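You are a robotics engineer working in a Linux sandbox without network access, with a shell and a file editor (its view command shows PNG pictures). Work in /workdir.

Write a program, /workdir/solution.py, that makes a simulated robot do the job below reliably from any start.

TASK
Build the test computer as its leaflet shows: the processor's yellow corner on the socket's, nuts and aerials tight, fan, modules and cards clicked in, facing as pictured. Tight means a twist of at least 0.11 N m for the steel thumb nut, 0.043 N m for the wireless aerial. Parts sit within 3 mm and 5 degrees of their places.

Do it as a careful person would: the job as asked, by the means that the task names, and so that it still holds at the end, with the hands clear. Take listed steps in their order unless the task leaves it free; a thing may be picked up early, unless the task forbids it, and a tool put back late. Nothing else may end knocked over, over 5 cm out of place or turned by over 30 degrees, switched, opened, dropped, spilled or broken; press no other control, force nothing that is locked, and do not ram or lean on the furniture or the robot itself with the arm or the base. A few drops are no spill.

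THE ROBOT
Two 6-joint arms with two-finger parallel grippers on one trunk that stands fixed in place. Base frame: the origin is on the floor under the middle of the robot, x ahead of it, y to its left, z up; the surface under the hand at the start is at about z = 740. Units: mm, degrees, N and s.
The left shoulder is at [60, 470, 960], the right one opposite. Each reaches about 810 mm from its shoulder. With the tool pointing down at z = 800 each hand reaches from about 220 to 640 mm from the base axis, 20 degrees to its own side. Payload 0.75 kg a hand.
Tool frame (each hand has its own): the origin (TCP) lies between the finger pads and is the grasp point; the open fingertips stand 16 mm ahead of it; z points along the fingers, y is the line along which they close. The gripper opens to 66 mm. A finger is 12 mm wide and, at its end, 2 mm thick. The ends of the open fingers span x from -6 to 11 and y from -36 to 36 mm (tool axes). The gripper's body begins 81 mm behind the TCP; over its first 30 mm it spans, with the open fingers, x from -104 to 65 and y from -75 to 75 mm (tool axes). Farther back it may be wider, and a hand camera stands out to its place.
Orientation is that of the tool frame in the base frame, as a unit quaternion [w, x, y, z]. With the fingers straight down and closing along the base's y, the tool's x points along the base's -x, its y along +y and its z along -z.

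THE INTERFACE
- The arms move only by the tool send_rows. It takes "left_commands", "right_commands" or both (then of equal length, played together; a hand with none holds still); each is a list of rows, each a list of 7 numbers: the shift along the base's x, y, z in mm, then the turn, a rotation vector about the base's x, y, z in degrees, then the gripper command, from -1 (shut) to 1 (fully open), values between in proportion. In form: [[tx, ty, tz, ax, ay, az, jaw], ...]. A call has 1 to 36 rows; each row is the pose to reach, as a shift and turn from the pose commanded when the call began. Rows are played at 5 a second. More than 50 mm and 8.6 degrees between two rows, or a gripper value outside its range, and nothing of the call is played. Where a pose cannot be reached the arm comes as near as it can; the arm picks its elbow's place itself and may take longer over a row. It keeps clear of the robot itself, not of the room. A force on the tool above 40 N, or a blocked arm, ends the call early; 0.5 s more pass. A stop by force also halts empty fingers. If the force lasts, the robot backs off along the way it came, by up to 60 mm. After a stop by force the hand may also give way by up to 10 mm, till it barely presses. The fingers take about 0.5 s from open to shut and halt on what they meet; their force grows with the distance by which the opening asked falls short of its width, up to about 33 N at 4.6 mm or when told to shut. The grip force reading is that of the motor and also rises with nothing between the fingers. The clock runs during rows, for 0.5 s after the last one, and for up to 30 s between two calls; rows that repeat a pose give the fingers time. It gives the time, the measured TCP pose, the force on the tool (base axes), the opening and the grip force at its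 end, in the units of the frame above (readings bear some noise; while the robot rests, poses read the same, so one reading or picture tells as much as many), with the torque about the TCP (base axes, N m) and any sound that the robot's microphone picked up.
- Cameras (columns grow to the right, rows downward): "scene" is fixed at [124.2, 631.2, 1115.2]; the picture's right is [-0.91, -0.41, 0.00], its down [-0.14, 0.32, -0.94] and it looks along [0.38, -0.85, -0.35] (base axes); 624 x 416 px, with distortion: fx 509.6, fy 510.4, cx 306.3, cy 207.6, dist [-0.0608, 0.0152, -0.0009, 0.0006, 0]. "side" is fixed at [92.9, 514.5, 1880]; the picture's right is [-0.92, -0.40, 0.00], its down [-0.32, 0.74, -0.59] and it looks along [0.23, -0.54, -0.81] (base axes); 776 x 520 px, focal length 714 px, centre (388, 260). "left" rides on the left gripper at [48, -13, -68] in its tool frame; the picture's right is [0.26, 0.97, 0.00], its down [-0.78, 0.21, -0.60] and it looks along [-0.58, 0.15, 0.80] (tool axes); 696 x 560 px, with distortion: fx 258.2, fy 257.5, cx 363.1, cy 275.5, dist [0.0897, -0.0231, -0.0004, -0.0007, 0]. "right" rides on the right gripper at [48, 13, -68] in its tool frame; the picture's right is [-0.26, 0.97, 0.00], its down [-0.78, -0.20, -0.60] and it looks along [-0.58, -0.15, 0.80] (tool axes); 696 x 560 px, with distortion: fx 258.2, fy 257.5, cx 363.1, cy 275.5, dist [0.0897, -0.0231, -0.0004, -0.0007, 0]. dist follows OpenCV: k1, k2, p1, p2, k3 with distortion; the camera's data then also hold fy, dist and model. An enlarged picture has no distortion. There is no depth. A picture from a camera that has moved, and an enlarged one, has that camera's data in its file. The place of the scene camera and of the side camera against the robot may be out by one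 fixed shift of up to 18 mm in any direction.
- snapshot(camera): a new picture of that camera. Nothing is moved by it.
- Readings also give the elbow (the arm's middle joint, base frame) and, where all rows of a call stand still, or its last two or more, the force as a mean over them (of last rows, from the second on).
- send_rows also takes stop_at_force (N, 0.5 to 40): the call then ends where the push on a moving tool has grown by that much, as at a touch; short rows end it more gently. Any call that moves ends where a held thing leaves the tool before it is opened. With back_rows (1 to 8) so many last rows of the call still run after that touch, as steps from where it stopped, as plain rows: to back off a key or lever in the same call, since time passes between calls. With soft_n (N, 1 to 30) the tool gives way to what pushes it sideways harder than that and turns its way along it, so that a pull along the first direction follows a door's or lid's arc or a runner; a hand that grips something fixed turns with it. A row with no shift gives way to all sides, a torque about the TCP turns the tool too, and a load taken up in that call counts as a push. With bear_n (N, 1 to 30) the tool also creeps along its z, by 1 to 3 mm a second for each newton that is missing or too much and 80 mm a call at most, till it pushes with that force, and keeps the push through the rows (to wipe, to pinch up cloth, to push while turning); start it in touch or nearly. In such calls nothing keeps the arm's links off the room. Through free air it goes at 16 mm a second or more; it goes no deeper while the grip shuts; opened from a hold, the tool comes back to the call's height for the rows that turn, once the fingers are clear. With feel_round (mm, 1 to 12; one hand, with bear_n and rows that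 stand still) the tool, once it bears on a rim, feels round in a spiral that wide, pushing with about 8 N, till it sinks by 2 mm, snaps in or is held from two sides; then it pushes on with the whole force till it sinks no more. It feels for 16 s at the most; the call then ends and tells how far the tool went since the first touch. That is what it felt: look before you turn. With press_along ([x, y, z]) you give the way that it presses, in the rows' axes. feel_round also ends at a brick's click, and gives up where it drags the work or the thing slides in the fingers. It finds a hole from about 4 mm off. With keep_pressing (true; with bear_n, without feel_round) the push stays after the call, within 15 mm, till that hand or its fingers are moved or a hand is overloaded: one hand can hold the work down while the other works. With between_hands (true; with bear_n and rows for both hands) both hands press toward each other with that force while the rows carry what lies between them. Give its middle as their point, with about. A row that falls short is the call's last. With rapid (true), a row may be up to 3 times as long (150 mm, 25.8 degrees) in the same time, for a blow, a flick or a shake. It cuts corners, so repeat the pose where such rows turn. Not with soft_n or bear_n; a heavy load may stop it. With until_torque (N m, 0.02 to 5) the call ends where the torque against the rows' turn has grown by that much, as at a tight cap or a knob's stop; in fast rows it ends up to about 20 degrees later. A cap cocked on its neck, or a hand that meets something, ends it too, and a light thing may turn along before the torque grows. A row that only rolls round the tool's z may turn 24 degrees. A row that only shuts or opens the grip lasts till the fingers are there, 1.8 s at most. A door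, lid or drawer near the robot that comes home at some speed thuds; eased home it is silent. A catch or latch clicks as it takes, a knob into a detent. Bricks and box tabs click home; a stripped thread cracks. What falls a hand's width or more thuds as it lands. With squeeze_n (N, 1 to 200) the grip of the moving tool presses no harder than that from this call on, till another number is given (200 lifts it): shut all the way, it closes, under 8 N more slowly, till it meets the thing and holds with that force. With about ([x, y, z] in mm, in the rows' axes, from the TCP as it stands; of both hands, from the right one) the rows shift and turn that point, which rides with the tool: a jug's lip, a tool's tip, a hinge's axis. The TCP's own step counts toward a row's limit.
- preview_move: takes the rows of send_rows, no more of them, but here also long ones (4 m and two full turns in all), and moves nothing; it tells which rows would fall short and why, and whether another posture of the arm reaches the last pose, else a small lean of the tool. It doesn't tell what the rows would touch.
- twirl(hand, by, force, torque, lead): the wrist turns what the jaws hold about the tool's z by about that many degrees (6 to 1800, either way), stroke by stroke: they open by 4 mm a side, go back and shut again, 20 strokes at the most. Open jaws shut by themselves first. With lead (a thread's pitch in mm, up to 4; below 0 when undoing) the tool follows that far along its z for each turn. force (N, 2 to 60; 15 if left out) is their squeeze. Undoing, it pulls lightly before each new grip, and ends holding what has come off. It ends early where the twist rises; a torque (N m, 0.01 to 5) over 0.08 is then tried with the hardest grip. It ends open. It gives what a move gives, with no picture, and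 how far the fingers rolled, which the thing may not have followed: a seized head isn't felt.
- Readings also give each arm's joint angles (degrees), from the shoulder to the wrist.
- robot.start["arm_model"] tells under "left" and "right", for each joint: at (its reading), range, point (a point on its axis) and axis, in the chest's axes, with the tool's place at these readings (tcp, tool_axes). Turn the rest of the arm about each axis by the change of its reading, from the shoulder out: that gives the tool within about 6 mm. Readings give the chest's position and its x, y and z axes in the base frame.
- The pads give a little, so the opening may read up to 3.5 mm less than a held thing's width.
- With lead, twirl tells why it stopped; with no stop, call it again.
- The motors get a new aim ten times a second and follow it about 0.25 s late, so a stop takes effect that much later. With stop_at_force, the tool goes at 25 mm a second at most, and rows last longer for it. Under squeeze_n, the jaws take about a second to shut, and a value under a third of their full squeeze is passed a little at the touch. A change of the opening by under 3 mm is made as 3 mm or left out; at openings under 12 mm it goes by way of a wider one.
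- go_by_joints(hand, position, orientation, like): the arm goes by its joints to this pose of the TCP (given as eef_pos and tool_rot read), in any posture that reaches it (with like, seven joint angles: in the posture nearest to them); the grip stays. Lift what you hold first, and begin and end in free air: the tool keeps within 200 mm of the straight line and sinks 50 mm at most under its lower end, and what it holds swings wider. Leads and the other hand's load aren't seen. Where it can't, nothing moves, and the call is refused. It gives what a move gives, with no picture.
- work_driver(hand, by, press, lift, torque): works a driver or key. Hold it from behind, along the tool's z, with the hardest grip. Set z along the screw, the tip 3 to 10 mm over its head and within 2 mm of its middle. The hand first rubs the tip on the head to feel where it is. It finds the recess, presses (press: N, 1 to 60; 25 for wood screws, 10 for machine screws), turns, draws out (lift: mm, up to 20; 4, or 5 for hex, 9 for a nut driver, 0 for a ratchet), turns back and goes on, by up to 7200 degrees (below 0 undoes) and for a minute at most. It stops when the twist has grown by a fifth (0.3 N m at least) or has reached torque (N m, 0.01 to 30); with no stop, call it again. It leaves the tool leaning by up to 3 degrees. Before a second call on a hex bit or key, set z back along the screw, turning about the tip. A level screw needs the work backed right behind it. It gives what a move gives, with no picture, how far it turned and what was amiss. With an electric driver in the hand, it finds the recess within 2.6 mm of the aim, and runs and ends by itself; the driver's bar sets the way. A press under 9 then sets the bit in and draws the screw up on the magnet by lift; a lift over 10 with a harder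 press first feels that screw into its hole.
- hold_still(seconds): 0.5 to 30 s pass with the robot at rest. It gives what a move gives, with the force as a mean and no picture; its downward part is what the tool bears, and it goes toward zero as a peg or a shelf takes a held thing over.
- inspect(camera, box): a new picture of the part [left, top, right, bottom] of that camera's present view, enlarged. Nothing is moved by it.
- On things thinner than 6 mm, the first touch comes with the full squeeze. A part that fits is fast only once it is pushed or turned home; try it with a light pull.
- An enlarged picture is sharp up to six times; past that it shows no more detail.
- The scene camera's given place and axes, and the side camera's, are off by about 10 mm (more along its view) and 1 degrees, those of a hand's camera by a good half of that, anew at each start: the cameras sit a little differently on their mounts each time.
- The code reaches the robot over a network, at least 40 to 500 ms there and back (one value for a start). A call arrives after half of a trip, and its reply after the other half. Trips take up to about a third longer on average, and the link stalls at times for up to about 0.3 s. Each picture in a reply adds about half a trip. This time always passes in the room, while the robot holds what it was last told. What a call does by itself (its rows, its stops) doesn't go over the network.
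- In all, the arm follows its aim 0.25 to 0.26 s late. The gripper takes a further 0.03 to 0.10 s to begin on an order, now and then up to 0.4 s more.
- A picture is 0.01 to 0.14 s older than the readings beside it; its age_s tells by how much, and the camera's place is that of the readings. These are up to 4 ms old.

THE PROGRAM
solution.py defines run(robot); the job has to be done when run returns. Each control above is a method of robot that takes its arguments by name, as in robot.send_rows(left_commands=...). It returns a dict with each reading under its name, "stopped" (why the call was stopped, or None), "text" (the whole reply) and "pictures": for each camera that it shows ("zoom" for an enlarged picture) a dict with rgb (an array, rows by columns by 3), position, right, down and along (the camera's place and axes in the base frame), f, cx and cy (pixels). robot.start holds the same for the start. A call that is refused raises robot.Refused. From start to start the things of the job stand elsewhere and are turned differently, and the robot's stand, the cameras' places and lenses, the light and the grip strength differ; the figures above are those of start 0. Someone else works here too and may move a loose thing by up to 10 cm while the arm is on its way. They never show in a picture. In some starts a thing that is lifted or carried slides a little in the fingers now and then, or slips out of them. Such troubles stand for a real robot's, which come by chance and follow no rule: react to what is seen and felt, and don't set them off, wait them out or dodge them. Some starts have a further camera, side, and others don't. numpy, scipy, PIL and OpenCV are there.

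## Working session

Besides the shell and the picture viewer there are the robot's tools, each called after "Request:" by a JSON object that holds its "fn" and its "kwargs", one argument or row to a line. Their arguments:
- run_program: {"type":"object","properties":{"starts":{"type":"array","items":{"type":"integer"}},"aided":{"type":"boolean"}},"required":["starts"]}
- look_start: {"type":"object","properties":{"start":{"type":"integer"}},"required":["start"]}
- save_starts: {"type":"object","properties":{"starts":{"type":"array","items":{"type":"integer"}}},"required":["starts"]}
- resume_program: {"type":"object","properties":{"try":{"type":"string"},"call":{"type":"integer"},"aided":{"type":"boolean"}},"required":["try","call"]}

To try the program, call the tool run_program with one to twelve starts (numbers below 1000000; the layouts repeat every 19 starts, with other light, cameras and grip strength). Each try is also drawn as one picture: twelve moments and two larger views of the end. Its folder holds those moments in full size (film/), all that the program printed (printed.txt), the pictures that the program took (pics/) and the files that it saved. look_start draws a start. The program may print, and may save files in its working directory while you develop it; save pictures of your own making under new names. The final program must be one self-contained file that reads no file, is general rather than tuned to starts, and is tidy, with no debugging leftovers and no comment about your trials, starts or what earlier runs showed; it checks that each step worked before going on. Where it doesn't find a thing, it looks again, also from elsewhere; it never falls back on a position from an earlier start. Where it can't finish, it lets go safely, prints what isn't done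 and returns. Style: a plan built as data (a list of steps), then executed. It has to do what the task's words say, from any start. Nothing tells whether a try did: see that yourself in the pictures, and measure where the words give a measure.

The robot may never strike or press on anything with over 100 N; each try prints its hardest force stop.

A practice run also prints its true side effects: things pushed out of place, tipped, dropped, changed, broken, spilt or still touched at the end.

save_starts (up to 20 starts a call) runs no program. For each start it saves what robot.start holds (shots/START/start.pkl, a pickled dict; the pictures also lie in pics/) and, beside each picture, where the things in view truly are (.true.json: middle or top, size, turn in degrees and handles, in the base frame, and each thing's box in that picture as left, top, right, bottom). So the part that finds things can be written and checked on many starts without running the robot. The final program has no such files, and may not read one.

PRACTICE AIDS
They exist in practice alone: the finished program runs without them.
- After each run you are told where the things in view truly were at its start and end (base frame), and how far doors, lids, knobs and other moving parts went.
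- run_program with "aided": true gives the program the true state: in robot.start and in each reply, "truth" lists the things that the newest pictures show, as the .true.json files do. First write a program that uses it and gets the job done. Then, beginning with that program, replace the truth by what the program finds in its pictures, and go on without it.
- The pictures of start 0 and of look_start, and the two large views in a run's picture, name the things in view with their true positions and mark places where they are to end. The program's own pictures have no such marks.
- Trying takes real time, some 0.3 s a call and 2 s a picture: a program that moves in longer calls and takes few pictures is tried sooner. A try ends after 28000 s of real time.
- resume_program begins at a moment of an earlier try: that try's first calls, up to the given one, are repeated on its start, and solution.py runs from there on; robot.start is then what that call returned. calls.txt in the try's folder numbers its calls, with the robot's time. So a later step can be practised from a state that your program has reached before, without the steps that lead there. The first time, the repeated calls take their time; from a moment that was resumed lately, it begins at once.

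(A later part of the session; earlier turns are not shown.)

```bash
cd /workdir && cat src/m_grips.py src/n_scene.py
```

```text
from l_survey import *


# ---------------------------------------------------------------- ways to hold the parts

PAD = np.array([(x, 0, z) for z in (15.7, 14, 11, 7, 3) for x in (-1, 2, 5, 8)], float)
PAD_WEIGHTS = np.repeat([3, 3, 2, 1, 1], 4) / 40


def needed_room(balls):
    """How far each ball of a hand has to stay from things, in its tool frame."""
    return 0.3 + 0.04 * (TIP - balls[:, 2])


class Grips:
    """The ways to hold a kind of part: the tool's pose in the part's frame, the width, and how poor each grip is."""

    def __init__(self, kind, pinches, alike, weight, centre):
        self.kind, self.weight, self.centre = kind, weight, np.array(centre, float)
        self.alike = np.array([pose(rotation=rz(angle)) for angle in range(0, 360, alike)])
        rows = [row for pinch in pinches for row in self._pinches(*pinch)]
        self.frames, self.widths, self.flaws, self.pushes = (np.array(column) for column in zip(*rows))

    def _pinches(self, solid, axis, spots, depths, flaw, pushes):
        """Grips across an axis of a solid, the fingertips so deep past each spot; pushes: how far off its middle."""
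        middle, half = solid[:3], solid[3:6]
        closing, width = np.eye(3)[axis], 2 * half[axis]
        face = np.where(closing, 99, half if not solid[6] else [3.6, 3.6, half[2]])
        balls = hand_balls(0, width + 6)
        balls, tips = balls[balls[:, 2] < -12], grid((-1.4, 8.4), (-width / 2 - 1, width / 2 + 1), (TIP,))
        for spot, depth, angle, side in itertools.product(spots, depths, range(0, 360, 10), (-1, 1)):
            along = turn(angle * closing) @ np.roll(closing, 1)
            axes = np.stack([np.cross(side * closing, along), side * closing, along], 1)
            frame = pose(np.insert(spot, axis, middle[axis]), axes) @ pose((-3.5, 0, depth - TIP))
            pad = carry(frame, PAD)
            cover = PAD_WEIGHTS * (np.abs(pad - middle) < face + 0.3).all(1)
            if cover.sum() < (0.3 if min(face) > 3.2 else 0.15):
                continue
            touch = cover @ pad / cover.sum()
            if (depth_in(self.kind.shape.solids, carry(frame, balls[:, :3])).min(1) < balls[:, 3] + 1).any():
                continue
            if depth_in(self.kind.shape.solids, carry(frame, tips)).min() < 0.4:
                continue
            lever = norm(np.cross(touch - self.centre, closing))
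            yield (frame, width, flaw + 3 * (1 - cover.sum()) ** 2 + 0.06 * self.weight * lever,
                   abs(touch[0]) <= pushes and along[2] < 0.2)

    def only(self, some):
        fewer = copy.copy(self)
        fewer.frames, fewer.widths, fewer.flaws, fewer.pushes = (
            column[some] for column in (self.frames, self.widths, self.flaws, self.pushes))
        return fewer

    def with_taken(self, frame, width):
        """These grips and, last, one that is already taken and cannot be chosen anew."""
        more = self.only(np.r_[:len(self.frames), np.argmin(norm((self.frames - frame)[:, :3] * [30, 30, 30, 1], axis=(1, 2)))])
        more.frames[-1], more.widths[-1], more.flaws[-1] = frame, width, np.inf
        return more

    def taken(self, some):
        return np.broadcast_to(np.isinf(self.flaws), some.shape)[some]


def grid(*axes):
    return np.array(list(itertools.product(*axes)), float)


def card_grips(kind, alike, weight, places, others=()):
    body = kind.shape.solids[0]
    top = kind.shape.high[2]
    faces = (body, 1, grid(places, (top - 10, top - 20)), (6,), 0, max(0.3 * body[3], 10))
    return Grips(kind, [faces, *others], alike, weight, body[:3])


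def all_grips():
    def body(kind, index=0):
        return kind.shape.solids[index]
    whole_memory = box(0, 0, 126, 5, 0, 36)[0]
    return {grips.kind: grips for grips in (
        Grips(PROCESSOR, [(body(PROCESSOR), axis, [(0, 4)], (-2.5, -1.6, -0.7, 0.2, 1.1), 0, 99) for axis in (0, 1)],
              360, 0.2, (0, 0, 3)),
        Grips(SINK, [(body(SINK), 1, grid((-12, 0, 12), (9, 15)), (5,), 0, 99),
                     (body(SINK), 0, grid((-12, 0, 12), (15,)), (5,), 1, 99)], 180, 2.5, (0, 0, 9)),
        Grips(NUT, [(body(NUT), 1, grid((0,), (10, 14, 18)), (3, 6), 0, 99)], 15, 0.3, (0, 0, 13)),
        Grips(FAN, [(body(FAN), 1, grid((-12, 0, 12), (8,)), (3, 5.5), 0, 99)], 90, 0.4, (0, 0, 7)),
        Grips(AERIAL, [(body(AERIAL), 1, grid((0,), (50, 70, 90)), (7,), 0.5, 99),
                       (box(0, 0, 14, 14, 0, 34)[0] + np.eye(7)[6], 1, grid((0,), (14, 26)), (7,), 0, 99)],
              15, 0.2, (0, 0, 45)),
        card_grips(MEMORY, 180, 0.3, (-56, -38, -18, 0, 18, 38, 56),
                   [(whole_memory, 2, grid((-45, -22, 0, 22, 45), (0,)), (2.5,), 2, -1)]),
        card_grips(YELLOW, 180, 0.3, (-16, 0, 16), [(body(YELLOW), 0, grid((0,), (16, 24, 32)), (2, 5), 0.5, 99)]),
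        card_grips(ORANGE, 180, 0.2, (-5, 0, 5), [(body(ORANGE), 0, grid((0,), (20, 29, 38)), (1.5, 3.5), 0.5, 99)]),
        card_grips(GRAPHICS, 360, 1.5, (-60, -40, -20, 0, 20, 40, 60),
                   [(body(GRAPHICS), 2, grid((-64, -52, 52, 64), (0,)), (4, 7), 1, -1)]),
        card_grips(SOUND, 360, 0.3, (-24, -10, 0, 10, 24), [(box(0, 0, 70, 9, 6, 50)[0], 2, grid((-24, 24), (0,)), (3,), 1, -1)]))}


def reach_costs(arm, place, grips, rise):
    """Tool poses for all grips on a part at a place, and how awkward each is for an arm, whatever is in the way.

    The arm also has to reach each pose raised by rise.
    """
    tools = place @ grips.alike[:, None] @ grips.frames
    costs = np.full(tools.shape[:2], np.inf)
    some = tools[..., 2, 2] < 0.1
    margin = np.minimum(arm.margin(tools[some]), arm.margin(pose((0, 0, rise)) @ tools[some])) + 1.2 * grips.taken(some)
    costs[some] = np.where(margin > 1.5, 3 * np.exp(-np.abs(margin) / 5) + 2.5 * (1 + tools[some][:, 2, 2]), np.inf)
    return costs, tools


def hold_costs(cell, arm, part, place, grips, rise=20):
    """For each grip, how awkward it is for an arm on a part at a place, with the best tool pose and opening for it."""
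    reach, tools = reach_costs(arm, place, grips, rise)
    costs, gaps = np.full(reach.shape, np.inf), np.zeros(reach.shape)
    hopeful = np.isfinite(reach)
    hopeful[hopeful] = cell.room(carry_balls(tools[hopeful], BODY_BALLS), [part]).min(1) > 0
    for spare, price in ((20, 0), (11, 0.7), (6, 2)):
        for width in np.unique(grips.widths):
            some = hopeful & (grips.widths == width) & (costs > price + 1)
            if not some.any():
                continue
            gap = min(width + spare, OPEN)
            balls = np.vstack([hand_balls(arm.sign, gap), hand_balls(arm.sign, width)[:2 * len(FINGER_BALLS)]])
            slack = (cell.room(carry_balls(tools[some], balls), [part]) - needed_room(balls)).min(1) + grips.taken(some)
            cost = np.where(slack > 0, price + 3 * np.exp(-np.abs(slack) / 2), np.inf)
            gaps[some] = np.where(cost < costs[some], gap, gaps[some])
            costs[some] = np.minimum(costs[some], cost)
    costs += reach
    best = costs.argmin(0), np.arange(len(grips.frames))
    return costs[best], tools[best], gaps[best]
from m_grips import *


# ---------------------------------------------------------------- keeping track of the parts

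SURE = 0.3
LEAFLET = Shape([box(0, 0, 1, 420, 0, 297)], spacing=10)


def find_leaflet(views):
    """The leaflet and the room behind it; all the room in which it may lean, if it does not show."""
    lean = pose((-96.4, 0, 5.2), ry(30))
    outline = carry(pose((290, 10, 0)) @ lean, LEAFLET.edges[:, 0])
    views = sorted(views, key=lambda view: -view.shows(view.project(outline)).sum())[:6]
    frames = np.array([pose((x, y, 0), rz(yaw)) @ lean
                       for x, y, yaw in grid(range(235, 350, 5), range(-50, 80, 6), np.arange(-15, 16, 1.5))])
    scores = Search(views, [], []).edge_score(LEAFLET, frames, views, 60)
    frame, support = max((fit(LEAFLET, frame, views, (4, 2.5, 1.5), (frame, trust((10, 10, 1), (0.5, 0.5, 3))))
                          for frame in frames[np.argsort(-scores)[:4]]), key=lambda found: found[1])
    if support < 0.45:
        return Thing("leaflet", leaflet_shape(), np.eye(4), veil=0.6)
    return Thing("leaflet", Shape([box(47, 0, 100, 426, -10, 300)], spacing=30), frame, veil=0.4)


def search_in(cell, views, without=(), *stretch):
    """A search in some views, in which all things but some are known."""
    known = [thing for thing in cell.things if thing.frame is not None and thing not in (UNSEEN, *without)]
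    return Search(views, [(thing.shape, thing.frame) for thing in known],
                  [(FLOOR, np.eye(4), 0.6)] + [(thing.shape, thing.frame, thing.veil) for thing in known], *stretch)


def take_stock(cell):
    """Looks round and finds all the parts."""
    views = look_round(cell)
    cell.things = [Thing("mainboard", MAINBOARD, np.eye(4), veil=0.4), Thing("tray", TRAY, np.eye(4), veil=1),
                   Thing("deck", DECK, cell.arms[0].base, veil=1), find_leaflet(views)]
    search, doubtful = search_in(cell, views), []
    for kind in KINDS:
        sureness, frame = search.find(kind)
        cell.things.append(Thing(kind.name, kind.shape, frame, kind))
        if frame is not None:
            search.take(kind.shape, frame)
        if sureness < SURE:
            doubtful.append(cell.things[-1])
    for part in doubtful:
        with watchful(cell):
            locate(cell, part)


@contextlib.contextmanager
def watchful(cell):
    """Keeps the hands above anything that may lie on the table unseen."""
    cell.things.append(UNSEEN)
    try:
        yield
    finally:
        cell.things.remove(UNSEEN)


def visible_share(cell, arm, eyes, points, part):
    """For each eye, the share of some points that neither the things nor the other arm hide."""
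    rays = unit(eyes[:, None] - points)
    steps = np.r_[6:40:6, 45:130:14, 150:260:25][:, None]
    probes = np.insert(points[:, None] + steps * rays[:, :, None], 3, 0, axis=-1)
    free = cell.room(probes, [part, UNSEEN]).min(-1) > 0
    return (free & (ball_gap(probes, cell.arm_balls(cell.other(arm), False)) > 1)).mean(1)


def vantage(cell, arms, part, points, eyes=(), steep=0.0):
    """Takes a hand to where its camera sees some points of a part well, and from another side than some eyes do."""
    target, options = points.mean(0), []
    for arm in arms:
        frames = np.concatenate([viewpoints(cell, arm, target, distance, (0, 18, 35, 50), room=14).reshape(-1, 4, 4)
                                 for distance in (190, 240, 300, 370)])
        if len(frames):
            frames = frames[ball_gap(carry_balls(frames, coarse_hand(OPEN)), cell.arm_balls(cell.other(arm))) > 25]
        if not len(frames):
            continue
        cameras = (frames @ arm.eye)[:, :3, 3]
        sides = unit(cameras - target)
        novelty = np.minimum(cdist(sides, unit(np.array(eyes) - target)).min(1), 1) if len(eyes) else 0
        worth = novelty + steep * sides[:, 2] - 0.003 * norm(cameras - target, axis=1) - 0.0003 * effort(arm, frames)
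        worth -= 0.5 * np.exp(-arm.margin(frames) / 6)
        some = np.argsort(-worth)[:260]
        worth = worth[some] + 2.5 * visible_share(cell, arm, cameras[some], points, part)
        options += [(worth[index], arm, frames[some[index]]) for index in np.argsort(-worth)[:24:4]]
    for _, arm, frame in sorted(options, key=lambda option: -option[0]):
        way = cell.route(arm, arm.read_for(frame))
        if way is not None:
            cell.follow(arm, way)
            return arm
    return None


def close_view(cell, arm, points):
    return cell.zoom(cell.look(arm), points)


def examine(cell, part, arms):
    """Looks at a lying part from several sides, and fits it there or nearby; gives how sure that is."""
    views, sureness = [], 0
    for count in range(1, 5):
        points = carry(part.frame, part.shape.points[pick_some(8, len(part.shape.points))])
        eyes = [view.camera[:3, 3] for view in views]
        arm = (vantage(cell, arms[:1], part, points, eyes, 0.2 if views else 2)
               or vantage(cell, arms[1:], part, points, eyes, 0.2 if views else 2))
        if arm is None:
            break
        views.append(close_view(cell, arm, part.middle + 1.25 * (carry(part.frame, part.shape.corners) - part.middle)))
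        if count >= (3 if part.kind is NUT else 2):
            search = search_in(cell, views, [part], part.middle[:2] - 130, part.middle[:2] + 130)
            sureness, frame = search.find(part.kind, [part.frame])
            moved = frame is not None and norm(carry(frame, part.shape.middle) - part.middle) > 0.5 * part.shape.radius
            if sureness > 0.6 * SURE:
                part.frame = frame
            if moved or sureness > SURE or sureness < 0.6 * SURE:
                return 0.99 * SURE * (sureness > 0.6 * SURE) if moved else sureness
    return sureness


def seek(cell, part):
    """Looks over the whole table for a part whose place is not known."""
    part.frame, views = None, []
    with watchful(cell):
        for arm in cell.arms:
            cell.go(cell.other(arm), cell.other(arm).rest)
            views += survey(cell, arm, [(x, -y * arm.sign) for x, y in SPOTS + [(0, 70)]])
    part.frame = search_in(cell, views).find(part.kind)[1]


def locate(cell, part):
    """Makes sure where a lying part is."""
    for attempt in range(5):
        if part.frame is None:
            seek(cell, part)
        if part.frame is not None:
            sureness = examine(cell, part, sorted(cell.arms, key=lambda arm: norm(arm.shoulder - part.middle)))
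            if sureness > SURE * (1 - 0.1 * attempt):
                return
            if sureness < 0.6 * SURE:
                part.frame = None
    raise Setback(f"the {part.name} is not to be found")
```

```bash
cd /workdir && cat src/j_arm.py src/g_hand.py src/h_sight.py
```

```text
from i_search import *


# ---------------------------------------------------------------- the arms

OFFSET, HAND = 59.55, 199.74
LIMITS = np.array([(-120, 120), (-70, 68.5), (23, 158), (-165, 165), (14, 121), (-165, 165)], float)
STIFFNESS = np.radians([60, 290, 220, 10, 37, 10])     # N m per degree
CALIBRATION_SPREAD = np.r_[[60] * 3, 1, 1, 20, [2] * 6, [0.2] * 3, [0.7] * 3, [0.15] * 3]


def chain(sign, joints):
    """The tool's pose in the robot's base frame, with a point on each joint's axis and those axes."""
    rotation, place = np.eye(3), np.array([60, -470 * sign, 960.0])
    points, axes = [], []
    for index, link in enumerate(((0, 0, 0), (OFFSET, 0, 300), (0, 0, 300), (0, 0, 0), (0, 0, 0), (0, 0, HAND))):
        axis = np.array((0, 1.0, 0) if index in (1, 2, 4) else (0, 0, sign))
        points.append(place)
        axes.append(rotation @ axis)
        rotation = rotation @ turn(axis * joints[index])
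        place = place + rotation @ link
    return pose(place, rotation), np.array(points), np.array(axes)


def unchain(sign, frames):
    """Joint angles for one or many tool poses in the robot's base frame; not a number where out of reach."""
    wrist = frames[..., :3, 3] - HAND * frames[..., :3, 2] - [60, -470 * sign, 960]
    upper, span = np.hypot(OFFSET, 300), norm(wrist, axis=-1)
    span = np.where((span < upper + 300) & (span > 10), span, np.nan)
    swing, bend = np.arctan2(wrist[..., 1], wrist[..., 0]), np.arctan2(OFFSET, 300)
    shoulder = np.arccos(wrist[..., 2] / span) - np.arccos((upper ** 2 + span ** 2 - 9e4) / (2 * upper * span)) - bend
    elbow = np.pi - np.arccos((upper ** 2 + 9e4 - span ** 2) / (600 * upper)) + bend
    cos, sin, pitch = np.cos(swing)[..., None], np.sin(swing)[..., None], (shoulder + elbow)[..., None]
    ahead, y = cos * frames[..., 0, :3] + sin * frames[..., 1, :3], cos * frames[..., 1, :3] - sin * frames[..., 0, :3]
    x = np.cos(pitch) * ahead - np.sin(pitch) * frames[..., 2, :3]
    z = np.sin(pitch) * ahead + np.cos(pitch) * frames[..., 2, :3]
    return np.degrees(np.stack([sign * swing, shoulder, elbow, sign * np.arctan2(y[..., 2], x[..., 2]),
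                                np.arccos(np.clip(z[..., 2], -1, 1)), sign * np.arctan2(z[..., 1], -z[..., 0])], -1))


def torques(points, axes, place, force):
    """The joint torques (N m) that a force at a place makes."""
    return (np.cross(place - points, force) * axes).sum(1) / 1000


def weight_torques(sign, joints):
    """The torques that the arm's own weight makes."""
    tool, points, axes = chain(sign, joints)
    links = ((7.85, (points[1] + points[2]) / 2, 2), (8.83, (points[2] + points[3]) / 2, 3),
             (8.83, points[3] + 100 * tool[:3, 2], 6))
    return sum(torques(points, axes, place, (0, 0, -weight)) * (np.arange(6) < count) for weight, place, count in links)


class Arm:
    """One arm: what it reads, what it was told, and how its readings relate to the world."""

    def __init__(self, side, reply):
        self.side, self.sign = side, 1 if side == "right" else -1
        s = self.sign
        self.mount = pose((48, 13 * s, -68), square(np.array(
            [(-0.2578 * s, 0.9662, 0), (-0.7749, -0.2066 * s, -0.5974), (-0.5772, -0.1542 * s, 0.8019)]).T))
        self.mount = nudged(self.mount, np.array([-0.4, -0.42 * s, 0.15, -0.01 * s, 0.045, -0.1 * s]))
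        self.eye, self.mat = self.mount, None
        self.rough_base, self.errors, self.sightings = pose((0, 0, -TABLE)), np.zeros(21), []
        self.local = np.eye(4)      # what the last picture showed to be amiss just here
        self.held, self.in_hand, self.grip, self.width, self.jaw = None, None, None, 0.0, OPEN
        self.rest = np.array([5, -32, 118, 0, 85, 5.0])
        self.note(reply)
        self.start_afresh()

    def start_afresh(self):
        """Takes the pose that is read for the one that was asked."""
        self.aim, self.lean, self.trim = self.read, np.zeros(6), np.zeros(6)
        self.command = chain(self.sign, self.read + self.lag(self.read, self.lean))[0]

    def note(self, reply):
        w, x, y, z = reply[self.side + "_tool_rot"]
        frame = pose(reply[self.side + "_eef_pos"], Rotation.from_quat([x, y, z, w]).as_matrix())
        self.read = unchain(self.sign, frame)
        self.gap = reply[self.side + "_finger_gap"]

    @property
    def base(self):
        return self.local @ nudged(self.rough_base, self.errors[:6])

    @property
    def shoulder(self):
        return carry(self.base, [60, -470 * self.sign, 960])

    def bend(self, read):
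        """By how much the joints truly differ from their readings."""
        load = weight_torques(self.sign, read)
        return self.errors[6:12] + np.insert(self.errors[12:15], [0, 2, 3], 0) * load

    def tool_at(self, read):
        return self.base @ chain(self.sign, read + self.bend(read))[0] @ nudged(np.eye(4), self.errors[15:])

    @property
    def tool(self):
        return self.tool_at(self.read)

    def true_joints(self, frames):
        return unchain(self.sign, inverse(self.base) @ frames @ inverse(nudged(np.eye(4), self.errors[15:])))

    def margin(self, frames):
        """How many degrees the joints stay within their limits at one or many poses."""
        joints, errors = self.true_joints(frames), self.errors[6:12]
        low, high = LIMITS[:, 0] + np.maximum(errors, 0), LIMITS[:, 1] + np.minimum(errors, 0)
        return np.nan_to_num(np.minimum(joints - low, high - joints).min(-1), nan=-99)

    def read_for(self, frame):
        joints = self.true_joints(frame)
        return joints - self.bend(joints - self.errors[6:12]) if np.isfinite(joints).all() else joints

    def lag(self, read, lean):
        """How far the command has to lead each joint, against its sag and its friction on the side it leans to."""
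        load = weight_torques(self.sign, read)
        friction = np.array([0.08, 0.085 * abs(load[1]), 0.25, 0.04, 0.08, 0.04])
        return load * [0, -0.15, -0.085, -0.5, -0.37, 0] + lean * friction

    def correction(self, miss):
        """The change of the joints that makes up for a small miss, sparing those that have much friction."""
        tool, points, axes = chain(self.sign, self.read)
        slopes = np.c_[np.radians(np.cross(axes, tool[:3, 3] - points)), axes].T
        back = self.base[:3, :3].T
        weight = slopes.T @ trust(0.2, 0.4)
        return np.linalg.solve(weight @ slopes + np.diag(np.array([0.2, 0.4, 0.2, 1, 1, 1]) ** -2.0),
                               weight @ np.r_[back @ miss[:3], back @ miss[3:]])

    def learn(self, read, apparent, information):
        """Fits the arm's errors to all sightings of the mainboard, given where it has just seemed to lie."""
        tool = inverse(apparent) @ self.tool_at(read)
        about_tool = np.eye(6)
        about_tool[:3, 3:] = np.radians(np.cross(tool[:3, 3], np.eye(3))).T
        scatter = np.linalg.inv(information) + about_tool @ np.linalg.inv(trust(0.35, 0.06)) @ about_tool.T
        self.sightings.append((read, tool, np.linalg.inv(scatter)))
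        for _ in range(3 if len(self.sightings) < 4 else 1):
            belief = np.diag(CALIBRATION_SPREAD ** -2.0)
            pull = -belief @ self.errors
            for joints, seen, weight in self.sightings[:12] + self.sightings[12:][-30:]:
                slopes, miss = self._slopes(joints), offset(np.eye(4), self.tool_at(joints) @ inverse(seen))
                weight = weight / (1 + (len(self.sightings) > 3) * miss @ weight @ miss / 60)
                belief += slopes.T @ weight @ slopes
                pull -= slopes.T @ weight @ miss
            self.errors = self.errors + np.linalg.solve(belief, pull)

    def _slopes(self, read):
        """How the tool moves, as a shift and turn about the world's origin, with each of the errors."""
        base, load = self.base, weight_torques(self.sign, read)
        tool, points, axes = chain(self.sign, read + self.bend(read))
        tool, axes = base @ tool, axes @ base[:3, :3].T

        def turning(places, about):
            return np.c_[np.radians(np.cross(places, about)), about]
        joints = turning(carry(base, points), axes)
        return np.vstack([np.eye(3, 6), turning(base[:3, 3], np.eye(3)), joints, (joints * load[:, None])[[1, 2, 4]],
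                          np.c_[tool[:3, :3].T, np.zeros((3, 3))], turning(tool[:3, 3], tool[:3, :3].T)]).T

    def link_balls(self, read):
        """Balls along the upper arm and the forearm."""
        points = carry(self.base, chain(self.sign, read + self.errors[6:12])[1])
        return np.c_[np.vstack([np.linspace(points[1], points[2], 6), np.linspace(points[2], points[3], 7)[1:]]),
                     np.full(12, 45)]
from f_parts import *


# ---------------------------------------------------------------- the gripper

OPEN, TIP, PAD_X = 66.0, 16.0, 3.0

# Cuts through a finger: z, then its span in x and, from the inside of its tip, in y.
FINGER = np.array([(16, -1.4, 8.4, 0, 2), (0, -7, 11.3, 1.6, 9.3), (-25, -16, 16.4, 4.2, 20.3), (-33, -19, 29, 5, 24),
                   (-46, -24, 33, 6.2, 25), (-58, -28, 32, 7, 25), (-80, -26, 27, 8, 28)], float)
FINGER_EDGES = np.array([(-1.5, -0.1, 15.8, -23.9, 6.15, -46.1), (8.35, 2.3, 15.6, 16.5, 20.2, -25.05),
                         (2.48, 1.7, -0.5, -14.72, 6.48, -48.06), (1.5, 1.83, 0.7, 6.24, 4.23, -23.4),
                         (8.9, 0.48, 13.2, 15.6, 4.46, -22.35)]).reshape(-1, 2, 3)


def finger_cut(z):
    return [np.interp(-z, -FINGER[:, 0], FINGER[:, column]) for column in range(1, 5)]


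def finger_balls():
    """Balls (middle and radius) that fill one finger."""
    balls, z = [], TIP - 1.2
    while z > -80:
        left, right, inner, outer = finger_cut(z)
        radius = (outer - inner) / 2
        count = int(np.ceil((right - left - 2 * radius) / (1.5 * radius))) + 1
        balls += [(x, inner + radius, z, 1.05 * radius) for x in np.linspace(left + radius, right - radius, count)]
        z -= 1.5 * radius
    return np.array(balls)


FINGER_BALLS = finger_balls()
BODY_BALLS = np.array([(x, y, -101, 27) for x in (-16, 11) for y in (-53, -18, 18, 53)]
                      + [(x, y, -116, 29) for x in (-58, -94) for y in (-6, 6)]
                      + [(0, 0, z, 37) for z in (-140, -172, -204)] + [(38, 0, -105, 17)], float)


def hand_balls(sign, gap):
    """Balls that fill a gripper, in its tool frame."""
    finger = FINGER_BALLS + [0, gap / 2, 0, 0]
    return np.vstack([finger, finger * [1, -1, 1, 1], BODY_BALLS, [(56, 13 * sign, -86, 22)]])


def coarse_hand(gap):
    """A few balls that hold a gripper."""
    finger = ((3.5, 1, 12, 6), (2, 5, 2, 9), (1, 9, -13, 13), (4, 14, -34, 22), (3, 16, -60, 28))
    return np.array([(x, side * (y + gap / 2), z, radius) for x, y, z, radius in finger for side in (-1, 1)]
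                    + [(-2, -38, -101, 42), (-2, 38, -101, 42), (-76, 0, -116, 46), (52, 0, -92, 36), (0, 0, -170, 50)])


class Fingers:
    """The straight edges of the open fingers, to be fitted like a shape."""
    spacing = 2

    def __init__(self, gap):
        lines = np.vstack([(FINGER_EDGES + [0, gap / 2, 0]) * [1, side, 1] for side in (-1, 1)])
        counts = (norm(lines[:, 1] - lines[:, 0], axis=1) / self.spacing).astype(int)
        self.points = np.vstack([np.linspace(*line, count) for line, count in zip(lines, counts)])
        self.along = np.repeat(unit(lines[:, 1] - lines[:, 0]), counts, 0)

    def outline(self, eye):
        return self.points, self.along, np.ones(len(self.points), bool)


def mask_fingers(view, tool, gap, margin=0.7):
    """Marks the pixels that the fingers of a gripper cover."""
    to_camera = inverse(view.camera) @ tool
    share = np.linspace(0, 1, 7)[:, None, None]
    for side in (-1, 1):
        cuts = np.array([[(x, side * (y + gap / 2), z + margin) for x in (left - margin, right + margin)
                          for y in (inner - margin, outer + margin)] for z, left, right, inner, outer in FINGER])
        for one, other in zip(cuts, cuts[1:]):
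            corners = one + share * (other - one)
            local = carry(to_camera, (corners + share[:, None] * (corners[:, [2, 3, 0, 1]] - corners)).reshape(-1, 3))
            local = local[local[:, 2] > 3]
            if len(local) > 2:
                cv2.fillConvexPoly(view.free, cv2.convexHull(view.pixels(local).astype(np.int32)), 0)
from g_hand import *


# ---------------------------------------------------------------- finding the fingers and the mainboard

def eye_in_tool(pictures, nominal, gap):
    """The pose of a hand's camera in its tool frame, from where its pictures show the fingers."""
    views, fingers = [View(picture, nominal) for picture in pictures], Fingers(gap)
    steps = np.arange(-16.5, 17, 1.5)
    shifts = np.stack(np.meshgrid(steps, steps, steps), -1).reshape(-1, 3)
    points, along = fingers.points[::2], fingers.along[::2]
    strokes = np.mean([view.strokes(4) for view in views], 0)
    pixels = views[0].project(points + shifts[:, None])
    scores = stroke_scores(strokes, pixels, views[0].project(points + along) - views[0].project(points))
    seen = ((pixels > 0) & (pixels < views[0].size)).all(-1)
    fits = [fit(fingers, pose(shifts[index]), views, (1.2, 0.7, 0.4, 0.2, 0.15), (np.eye(4), trust(7, 0.5)))
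            for index in np.argsort(-(scores * seen).sum(1) / (seen.sum(1) + 10))[:3]]
    frame, support = max(fits, key=lambda found: found[1])
    return inverse(frame) @ nominal, support


def green_patch(view, level):
    """Middle and turn of the largest green patch at about a level, or None."""
    corner = view.camera[:2, 3] - 500
    x, y = np.meshgrid(corner[0] + np.arange(0, 1000, 4), corner[1] + np.arange(0, 1000, 4))
    pixels = view.project(np.stack([x, y, np.full_like(x, level)], -1))
    red, green, blue = sample(view.smooth, pixels).transpose(2, 0, 1)
    mask = (green > 1.08 * red + 3) & (green > 1.04 * blue + 2) & view.shows(pixels)
    mask = cv2.morphologyEx(mask.astype(np.uint8), cv2.MORPH_CLOSE, np.ones((7, 7)))
    outlines = cv2.findContours(cv2.morphologyEx(mask, cv2.MORPH_OPEN, np.ones((5, 5))), cv2.RETR_EXTERNAL,
                                cv2.CHAIN_APPROX_SIMPLE)[0]
    largest = max(outlines, key=cv2.contourArea, default=None)
    if largest is None or cv2.contourArea(largest) < 500:
        return None
    (u, v), _, angle = cv2.minAreaRect(largest)
    return corner + [4 * u, 4 * v], (angle + 45) % 90 - 45


def specks_in(view, margin):
    """Pixels of the small bright marks on the level of the circuit board."""
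    density = 2.5
    x, y = np.meshgrid(np.arange(-118 - margin, 118 + margin, 1 / density),
                       np.arange(-112 - margin, 142 + margin, 1 / density))
    plane = np.stack([x, y, np.full_like(x, PCB)], -1)
    pixels = view.project(plane).astype(np.float32)
    red = cv2.remap(view.smooth[..., 0], pixels, None, cv2.INTER_LINEAR)
    bump = cv2.GaussianBlur(red, (0, 0), 1.3) - cv2.GaussianBlur(red, (0, 0), 3.2)
    rows, columns = np.nonzero(((bump == cv2.dilate(bump, np.ones((9, 9)))) & (bump > 3.5))[8:-8, 8:-8])
    ray = plane[rows + 8, columns + 8] - view.camera[:3, 3]
    sharp = (ray ** 2).sum(1) < 2.2 * view.focal[0] * np.abs(ray[:, 2])
    sharp &= view.shows(pixels[rows + 8, columns + 8], 5)
    rows, columns = rows[sharp], columns[sharp]
    window = np.lib.stride_tricks.sliding_window_view(red, (17, 17))[rows, columns]
    down, right = np.mgrid[-8:9, -8:9]
    radius = np.hypot(down, right)
    border = window[:, (radius > 6.5) & (radius < 8.3)]
    ground = np.median(border, 1)
    height = window[:, 8, 8] - ground
    alone = (np.percentile(np.abs(border - ground[:, None]), 88, axis=1) < 0.27 * height) & (height > 10)
    mass = np.maximum(window - (ground + 0.35 * height)[:, None, None], 0)[alone] * (radius < 6)
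    shift = np.stack([(mass * right).sum((1, 2)), (mass * down).sum((1, 2)), np.zeros(len(mass))], 1)
    return view.project(plane[rows + 8, columns + 8][alone] + shift / mass.sum((1, 2))[:, None] / density)


def settle_on_specks(view, pixels, frame, belief, gates):
    """Fits the board's frame to the specks that lie within each gate in turn."""
    aim, pairs = frame, np.zeros(0, int)
    for gate in gates:
        expected, slopes = view.slopes(frame, SPECKS)
        scale = view.focal[0] / norm(carry(frame, SPECKS) - view.camera[:3, 3], axis=1)
        gap, nearest = cKDTree(pixels).query(expected)
        pairs = np.nonzero(gap < np.maximum(gate * scale, 0.9))[0]
        miss = pixels[nearest[pairs]] - expected[pairs]
        weight = np.repeat(1 / (np.maximum(0.2, 0.2 * gate * scale[pairs]) ** 2 + 0.5 * (miss ** 2).sum(1)), 2)
        slopes = slopes[pairs].reshape(-1, 6)
        information = belief + slopes.T @ (slopes * weight[:, None])
        pull = belief @ offset(frame, aim) + slopes.T @ (weight * miss.ravel())
        frame = nudged(frame, np.linalg.solve(information, pull))
    return frame, len(pairs), information


def board_by_specks(view, shift, angle, tries=150):
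    """Where the board seems to lie if the camera is out by about so much; None where too few specks agree."""
    pixels = specks_in(view, min(2.5 * shift, 120))
    if len(pixels) < 7:
        return None
    eye, random, best = view.camera[:3, 3], np.random.default_rng(0), (None, 0, None)
    rays = view.rays(pixels)
    for attempt in range(tries):
        wobble = random.normal(size=4) * min(1, attempt / 15)
        swing = turn(wobble[:3] * angle)
        tipped = rays @ swing.T
        lifted = eye + [0, 0, wobble[3] * min(shift, 12)]
        spots = (lifted + tipped * ((PCB - lifted[2]) / np.minimum(tipped[:, 2:], -0.05)))[:, :2]
        votes = (SPECKS[:, None, :2] - spots).reshape(-1, 2)
        votes = votes[norm(votes, axis=1) < 3 * shift + 4 * angle]
        if len(votes) < 7:
            continue
        slide = votes[cKDTree(votes).query_ball_point(votes, 1.8, return_length=True).argmax()]
        camera = pose(lifted + np.r_[slide, 0], swing @ view.camera[:3, :3])
        result = settle_on_specks(view, pixels, view.camera @ inverse(camera), trust(20, 5),
                                  (2.5, 2.5, 2, 1.5, 1, 0.6, 0.4))
        best = max(best, result, key=lambda found: found[1])
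        if best[1] >= max(9, min(0.5 * len(pixels), 22)):
            break
    return best if best[1] >= 9 else None
```

```bash
cd /workdir && cat hooks.py ck.py sh.py && cat src/f_parts.py src/d_fit.py
```

```text
import pickle,time,os,io,traceback,glob
from PIL import Image
np.set_printoptions(precision=2,suppress=True,linewidth=200)
G=globals()
class Rec:
    def __init__(s,robot,n=0): s.r=robot;s.n=n;s.start=robot.start;s.Refused=robot.Refused;s.last=None;s.log=open('log.txt','a');s.t=0
    def __getattr__(s,name):
        def f(**k):
            s.n+=1;r=getattr(s.r,name)(**k)
            if 'left_eef_pos' in r: s.last=r;s.t=r.get('time_s',0)
            extra=[l for l in r['text'].split('\n') if not l.startswith(('left_','right_','time_s','chest')) and 'joints allow' not in l and name not in('snapshot','inspect')]
            if extra: say('   >>',name,' / '.join(extra)[:300])
            return r
        return f
REC=[None];ECHO=[False];import sys
def say(*a):
    t=f'[{REC[0].n}] '+' '.join(str(x) for x in a);ECHO[0] and sys.stdout.write(t+'\n');REC[0].log.write(t+'\n');REC[0].log.flush()
NAMED={k:v for k,v in G.items() if isinstance(v,(Kind,Shape,Thing))}
NAMED.update({k+'.shape':v.shape for k,v in list(NAMED.items()) if isinstance(v,Kind)})
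IDS={id(v):k for k,v in NAMED.items()}
class Pk(pickle.Pickler):
    def persistent_id(s,o):
        if id(o) in IDS: return IDS[id(o)]
        if isinstance(o,Rec): return '@robot'
        if isinstance(o,type) and G.get(o.__name__) is o and o.__module__==Cell.__module__: return '#'+o.__name__
class Un(pickle.Unpickler):
    def persistent_load(s,k): return REC[0] if k=='@robot' else G[k[1:]] if k[0]=='#' else NAMED[k]
def checkpoint(cell,label):
    g=cell.__dict__.pop('grips',None)
    with open(f'ck_{REC[0].n:04d}_{label.replace(" ","_")}.pkl','wb') as f: Pk(f).dump((REC[0].n,cell))
    cell.grips=g
def begin(robot):
    REC[0]=Rec(robot)
    if RESUME:
        n,cell=Un(open(glob.glob('/workdir/runs/'+RESUME+'*')[0],'rb')).load();REC[0].n=n
        say('resumed; joint mismatch',[np.abs(a.read-Arm(a.side,robot.start).read).max().round(2) for a in cell.arms])
    else:
        cell=Cell(REC[0]);take_stock(cell);checkpoint(cell,'stock')
    cell.grips=all_grips();return cell
def overlay(v,items,size=(330,264)):
    k=2;im=np.ascontiguousarray(cv2.resize((255*(v.rgb/255.)**(1/1.3)).astype(np.uint8),None,fx=k,fy=k,interpolation=cv2.INTER_CUBIC));U=[]
    for sh,X in items:
        u=(v.project(carry(X,sh.outline(carry(inverse(X),v.camera[:3,3]))[0]))+.5)*k-.5;U.append(u)
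    u=np.clip(U[0],0,im.shape[1::-1]) if len(U[0]) else np.array([[0,0],im.shape[1::-1]]);c=(u.min(0)+u.max(0))/2;h=float(np.clip(max((u.max(0)-u.min(0))*[.5,.625])*1.35,60,im.shape[1]/2))
    im=cv2.resize(cv2.getRectSubPix(im,(int(2*h),int(1.6*h)),(float(c[0]),float(c[1]))),size,interpolation=cv2.INTER_AREA)
    for j,u in enumerate(U):
        for p in (u-c)*size[0]/int(2*h)+np.array(size)/2-.5:
            if np.abs(p).max()<2000: cv2.circle(im,(int(p[0]*16),int(p[1]*16)),12,((255,0,255),(0,255,0))[j>0],-1,cv2.LINE_AA,4)
    return im
def shot(label,views,items):
    os.makedirs('dbg',exist_ok=True);im=np.hstack([overlay(v,items) for v in views]);cv2.putText(im,f'{REC[0].n} {label}',(3,14),0,.45,(255,255,0),1)
    Image.fromarray(im).save(f'dbg/{REC[0].n:04d}_{label.replace(" ","_")}.jpg',quality=88)
def pack(v): return None if v is None else dict(picture=v.picture,camera=v.camera,free=np.packbits(v.free>.5),doubt=v.doubt,mat=v.mat,close=pack(v.close),side=v.arm.side)
def keep(label,views,**k):
    if KEEP[0]: os.makedirs('dbg',exist_ok=True);pickle.dump(dict(views=[pack(v) for v in views],**k),open(f'dbg/{REC[0].n:04d}_{label.replace(" ","_")}.pkl','wb'))
KEEP=[True]
def wrap(name,owner=None):
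    def deco(h):
        f=getattr(owner,name) if owner else G[name]
        def g(*a,**k): return h(f,*a,**k)
        setattr(owner,name,g) if owner else G.__setitem__(name,g)
    return deco
def tilt(X): return round(float(np.degrees(np.arccos(np.clip(X[2,2],-1,1)))),1)
@wrap('measure')
def _(f,cell,part,views,*a,**k):
    arm=part.holder;before=arm.in_hand;keep('hand',views,kind=part.name,tool=arm.tool,in_hand=before,grip=arm.grip,others=hiders(cell,part));r=f(cell,part,views,*a,**k)
    say('  measure',part.name,f'sup {r:.2f} gap {arm.gap:.1f}','change',offset(np.eye(4),inverse(PINCH)@arm.in_hand@inverse(before)@PINCH),'doubt',[v.doubt for v in views])
    shot('hand',[v.close or v for v in views],[(part.shape,part.frame)]);return r
@wrap('find',Search)
def _(f,s,kind,*a,**k):
    q,X=f(s,kind,*a,**k)
    if X is not None and a:
        c=carry(X,kind.shape.middle);say('  find',kind.name,f'{q:.2f}',c,'tilt',tilt(X),'moved %.1f %.0f'%apart(X@pose(kind.shape.middle),a[0][0]@pose(kind.shape.middle)))
        shot('find',[v.sharpest(c) for v in s.views],[(kind.shape,X)]);keep('find',s.views,kind=kind.name,hint=a[0][0],found=X,known=[(IDS.get(id(a)),b) for a,b in s.known])
    elif q<.33: say('  coarse',kind.name,f'{q:.2f}')
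    return q,X
@wrap('solve',Transfer)
def _(f,T):
    T.links=None;t0=time.process_time();r=f(T);a,g,act,tg=r
    say('  plan',T.part.name,a.side,act,f'{time.process_time()-t0:.1f}s',f'{(T.start+T.end).min():.1f}' if not T.links else f'{T.links[0]:.1f} '+' '.join('LR'[l[0]]+':'+l[2] for l in T.links[1]));return r
FITS=[None]
@wrap('fit')
def _(f,*a,**k):
    r=f(*a,**k);FITS[0]=(a,r);return r
@wrap('take')
def _(f,cell,arm,part,grip,width,gap):
    X=part.frame;FITS[0]=None
    try: return f(cell,arm,part,grip,width,gap)
    finally:
        if FITS[0]:
            a,(Y,sup)=FITS[0];say('  take',part.name,arm.side,f'tilt {180-tilt(Y@grip):.0f} open {gap:.0f} sup {sup:.2f} refit',offset(X,Y),f'gap {arm.gap:.1f}/{width}','miss',offset(Y@grip,arm.tool));shot('take',a[2],[(part.shape,Y)])
def part_of(cell,kind): return [t for t in cell.things if t.kind is kind and not t.fitted][0]
def state(cell,arm): 
    r=REC[0].last;return f"F {np.array(r.get(arm.side+'_mean force',r[arm.side+'_force']))} T {np.array(r[arm.side+'_torque'])}"
@wrap('jaws',Cell)
def _(f,cell,arm,gap,**k):
    r=f(cell,arm,gap,**k)
    if gap==0: say('  shut',arm.side,f'gap {arm.gap:.1f} force',r[arm.side+'_finger_force'])
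    return r
@wrap('send',Cell)
def _(f,cell,arm,reads,*a,**k):
    before=arm.read;r=f(cell,arm,reads,*a,**k);moved=next((q for q in reads[::-1] if np.abs(q-reads[-1]).max()>1e-6),before)
    with open('moves.txt','a') as o: o.write(' '.join(f'{v:.3f}' for v in np.r_[REC[0].n,arm.sign,bool(k.get('relax')),k.get('loads') is not None,cell.grips[arm.held.kind].weight if arm.held else 0,before,arm.aim,unchain(arm.sign,arm.command),arm.read,arm.lean,arm.trim,reads[-1]-moved])+'\n')
    return r
@wrap('land',Cell)
def _(f,cell,arm,frame,*a,**k):
    n=REC[0].n;r=f(cell,arm,frame,*a,**k);say('  land',REC[0].n-n,'calls',offset(frame,arm.tool));return r
@wrap('press',Cell)
def _(f,cell,arm,frames,point,forces):
    cell.n_heard=len(cell.heard);r=f(cell,arm,frames,point,forces)
    if VERBOSE[0]: say('    press',len(frames),f'{np.max(forces):.0f}N',(arm.held.frame[:3,3]-point),state(cell,arm).split(' T')[0])
    return r
VERBOSE=[True]
@wrap('check_seat')
def _(f,cell,part,place,*a):
    FITS[0]=None
    try: return f(cell,part,place,*a)
    finally:
        if FITS[0]: b,(Y,s)=FITS[0];say('  seat',part.name,f'{s:.2f}',offset(place,Y));shot('seat',b[2],[(part.shape,Y)])
@wrap('best_stroke')
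def _(f,cell,part,*a):
    t0=time.process_time();r=f(cell,part,*a);say('  stroke',r[0].side,'spare',r[2],'len',len(r[3])*STROKE_STEP,'tilt',180-tilt(r[3][0]),r[3][0][:3,3],f'{time.process_time()-t0:.1f}s');return r
@wrap('set_in')
def _(f,cell,part,step):
    checkpoint(cell,'held '+part.name);say('  set_in',part.holder.side,'tilt',180-tilt(step.place@inverse(part.holder.in_hand)));return f(cell,part,step)
@wrap('tighten')
def _(f,cell,part,step):
    checkpoint(cell,'loose '+part.name);return f(cell,part,step)
def dev_run(robot,steps=None):
    cell=begin(robot);G['print']=lambda *a: (REC[0].log.write('!! '+' '.join(map(str,a))+'\n'),REC[0].log.flush(),sys.stdout.write(f'!! [{REC[0].n}] '+' '.join(map(str,a))[:200]+'\n'))
    for i in steps or range(len(PLAN)):
        if i in cell.__dict__.setdefault('did',set()): continue
        t0=time.time();say('STEP',i,PLAN[i].title,f'sim {REC[0].t:.0f}s');carry_out(cell,PLAN[i]);cell.did.add(i);checkpoint(cell,f'done{i}');sys.stdout.write(f'[{REC[0].n}] done {i} {time.time()-t0:.0f}s; ')
    for arm in cell.arms: cell.go(arm,arm.rest)
"offline: from ck import *; cell=load('021_start9/ck_0146')"
import subprocess,os,sys,glob,re,types
_code='\n'.join(re.sub(r'^from [a-z]_\w+ import \*\n+','',open(f).read(),flags=re.M) for f in sorted(glob.glob('/workdir/src/[a-z]_*.py')))
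open('/tmp/all.py','w').write(_code);exec(compile(_code,'/tmp/all.py','exec'))
exec(open('/workdir/hooks.py').read().split("def wrap(")[0])
def load(name):
    n,cell=Un(open(glob.glob('/workdir/runs/'+name+'*')[0],'rb')).load();cell.grips=all_grips();return cell
def nearest(cell,balls,skip=()):
    out=[]
    for t in cell.things:
        if t.frame is not None and t not in skip:
            d=depth_in(t.shape.solids,carry(inverse(t.frame),balls[:,:3])).min(1)-balls[:,3];out.append((round(d.min(),1),t.name,balls[d.argmin()].round()))
    return sorted(out,key=lambda o:o[0])[:3]
"contact sheet of dbg pictures: sh.py rundir [first last] [width]"
import sys,glob,cv2,numpy as np
d=sorted(glob.glob('/workdir/runs/'+sys.argv[1]+'*'))[-1];a,b=(int(sys.argv[2]),int(sys.argv[3])) if len(sys.argv)>3 else (0,9999);pat=sys.argv[4] if len(sys.argv)>4 else ''
ims=[cv2.imread(f) for f in sorted(glob.glob(d+f'/dbg/*{pat}*.jpg')) if a<=int(f.split('/')[-1][:4])<=b]
tiles=[im[:,i:i+330] for im in ims for i in range(0,im.shape[1],330)];n=4 if len(tiles)<=16 else 6
tiles+=[np.zeros_like(tiles[0])]*(-len(tiles)%n);o=np.vstack([np.hstack(tiles[i:i+n]) for i in range(0,len(tiles),n)])
if n>4:o=cv2.resize(o,None,fx=.75,fy=.75,interpolation=cv2.INTER_AREA)
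cv2.imwrite('/tmp/a.png',o);print(d,len(tiles))
from e_board import *


# ---------------------------------------------------------------- the parts
# A part's frame lies at the middle of its underside, with z up as it is built in and x along its length.

TAB = 6.0
UP, FLAT = [(0, 0, 1)], [(0, 1, 0), (0, -1, 0)]
FLIPS = [turn(axis) for axis in np.vstack([np.zeros(3), 180 * np.eye(3)])]
QUARTERS = [rz(angle) for angle in (0, 90, 180, 270)]


class Kind:
    """A kind of part: its shape and main colour, which axes may point up at rest, and the turns that look alike."""

    def __init__(self, name, shape, colour, rests, twins, holders=()):
        self.name, self.shape, self.colour, self.rests = name, shape, colour, rests
        self.round = bool(shape.solids[0, 6])
        size = shape.high - shape.low
        self.stands = [up for up in rests if np.abs(up) @ size < 1.6 * size.min()][:2]
        middle = pose(shape.middle if self.round else shape.solids[0, :3])
        self.twins = [middle @ pose(rotation=twin) @ inverse(middle) for twin in twins]
        self.holders = [pose((x, y, 21 - TAB), rz(0 if length > width else -90)) for x, y, length, width in holders]


def card(length, thickness, height, tab, colour, marks=(), **options):
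    solids = [box(0, 0, length, thickness, TAB, height, colour), box(0, 0, tab, 1.6, 0, TAB, "gold")]
    return Shape(solids, marks, **options)


CORNERS = np.array(list(itertools.product((-1, 1), repeat=2)))
PROCESSOR = Kind("processor", Shape(
    [box(0, 0, 36, 36, 2, 6, "white"), box(0, 0, 40, 40, 0, 2, "green")],
    [patch(2, 6, [(-17.3, 17.3), (-5.3, 17.3), (-17.3, 5.3)], "yellow")]), "white", UP, QUARTERS)
SINK = Kind("heat sink", Shape(
    [box(0, 0, 54, 54, 0, 23.2, "copper"), box(0, 0, 139.6, 17.2, 0.9, 3.2, "steel")]
    + [rod(x, y, 3.8, 23.2, 29.6, "dark") for x, y in 20 * CORNERS],
    [patch(2, 3.2, ring(x, 0, 6.55)) for x in (-60, 60)], spacing=3), "copper", UP + FLAT, QUARTERS[:2])
NUT = Kind("thumb nut", Shape(
    [rod(0, 0, 15.5, 3.85, 23.7, "steel"), rod(0, 0, 10.7, 0, 3.85, "steel")],
    [patch(2, 23.7, ring(0, 0, 5.7), "dark"), patch(2, 0, ring(0, 0, 6.9), side=-1)], spacing=1.5), "steel", UP + FLAT, FLIPS[:2])
FAN = Kind("fan", Shape(
    [box(0, 0, 52, 52, 0, 15, "white")],
    [patch(2, 15, ring(0, 0, 46.8), "dark")] + [patch(2, 15, ring(x, y, 4.7)) for x, y in 20 * CORNERS]),
    "dark", UP, FLIPS[:1])
MEMORY = Kind("memory stick", card(
    133, 7, 36, 126, "red", [patch(1, 3.5 * side, [(-26.4, 35.4), (-18.5, 24), (18.5, 24), (26.4, 35.4)], side=side)
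                             for side in (-1, 1)], spacing=3, rounding=0.6), "red", UP + FLAT, FLIPS[:2], HOLDERS[:2])
YELLOW = Kind("yellow module", card(54, 14, 40, 49.5, "yellow", spacing=2, rounding=1.2),
              "yellow", UP + FLAT, FLIPS[:2], HOLDERS[3:4])
ORANGE = Kind("orange module", card(28, 9, 46, 22.6, "orange", spacing=2, rounding=1.3),
              "orange", UP + FLAT, FLIPS[:2], HOLDERS[2:3])
GRAPHICS = Kind("graphics card", card(
    150, 18, 64, 85, "dark", [patch(1, -9, ring(x, 35, 48.2), side=-1) for x in (-33, 33)]
    + [patch(2, 64, oblong(0, 0, 105, 6.4), "lime")], spacing=3.5, rounding=0.4), "dark", UP + FLAT, FLIPS, HOLDERS[4:5])
SOUND = Kind("sound card", card(
    70, 9, 50, 22.6, "blue", [patch(2, 50, ring(x, -1, 6.1), colour) for x, colour in ((-15, "lime"), (0, None), (15, "white"))],
    rounding=0.5), "blue", UP + FLAT, FLIPS, HOLDERS[5:])
AERIAL = Kind("aerial", Shape(
    [rod(0, 0, 9.4, 40, 98, "dark", 11.4), rod(0, 0, 14, 0, 24, "dark"), rod(0, 0, 14, 24, 27), rod(0, 0, 14, 27, 34.4, "dark"),
     rod(0, 0, 11.4, 34.4, 40, "dark", 14), rod(0, 0, 6, 98, 102, "dark", 9.4)], spacing=2.5), "dark", UP + FLAT, FLIPS[:2])
KINDS = [YELLOW, MEMORY, MEMORY, SOUND, SINK, ORANGE, GRAPHICS, FAN, PROCESSOR, AERIAL, AERIAL, NUT, NUT]
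from c_view import *


def trust(shift, angle):
    """Information matrix of a pose that is known to so many millimetres and degrees."""
    return np.diag(1 / np.r_[np.broadcast_to(shift, 3), np.broadcast_to(angle, 3)] ** 2.0)


def fit(shape, frame, views, spreads=(3, 2, 1.2, 0.7, 0.4), prior=None, others=()):
    """Moves a shape till its edges lie on those in the views; gives the pose and how well the edges support it.

    Each view may see the shape shifted by about its doubt, and by a hundredth of the distance along its line of sight.
    """
    aim, belief = prior or (frame, trust(30, 30))
    rays = [0.01 * (frame[:3, 3] - view.camera[:3, 3]) for view in views]
    belief = block_diag(belief, *[np.linalg.inv(view.doubt ** 2 * np.eye(3) + np.outer(ray, ray))
                                  for view, ray in zip(views, rays)])
    support, slips = 0.0, np.zeros((len(views), 3))
    for spread in spreads:
        found = [Edges(view, shape, shifted(frame, slip), 2.5 * spread, others) for view, slip in zip(views, slips)]
        for _ in range(3 if any(edges.count for edges in found) else 0):
            information, pull, worths = belief.copy(), belief @ np.r_[offset(frame, aim), -slips.ravel()], []
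            for index, edges in enumerate(found):
                if edges.count:
                    way, worth, slopes = edges.match(shifted(frame, slips[index]), spread)
                    noise = max(0.5, 0.35 * spread * edges.scale)
                    weight = edges.weights * worth / (noise ** 2 + way ** 2) * 0.3
                    slopes = np.c_[slopes, np.kron(np.eye(len(views))[index], slopes[:, :3])]
                    information += slopes.T @ (slopes * weight[:, None])
                    pull += slopes.T @ (weight * way)
                    worths.append(worth)
            step = np.linalg.solve(information, pull)
            frame, slips = nudged(frame, step[:6]), slips + step[6:].reshape(-1, 3)
            support = np.concatenate(worths).mean()
    return frame, support
```

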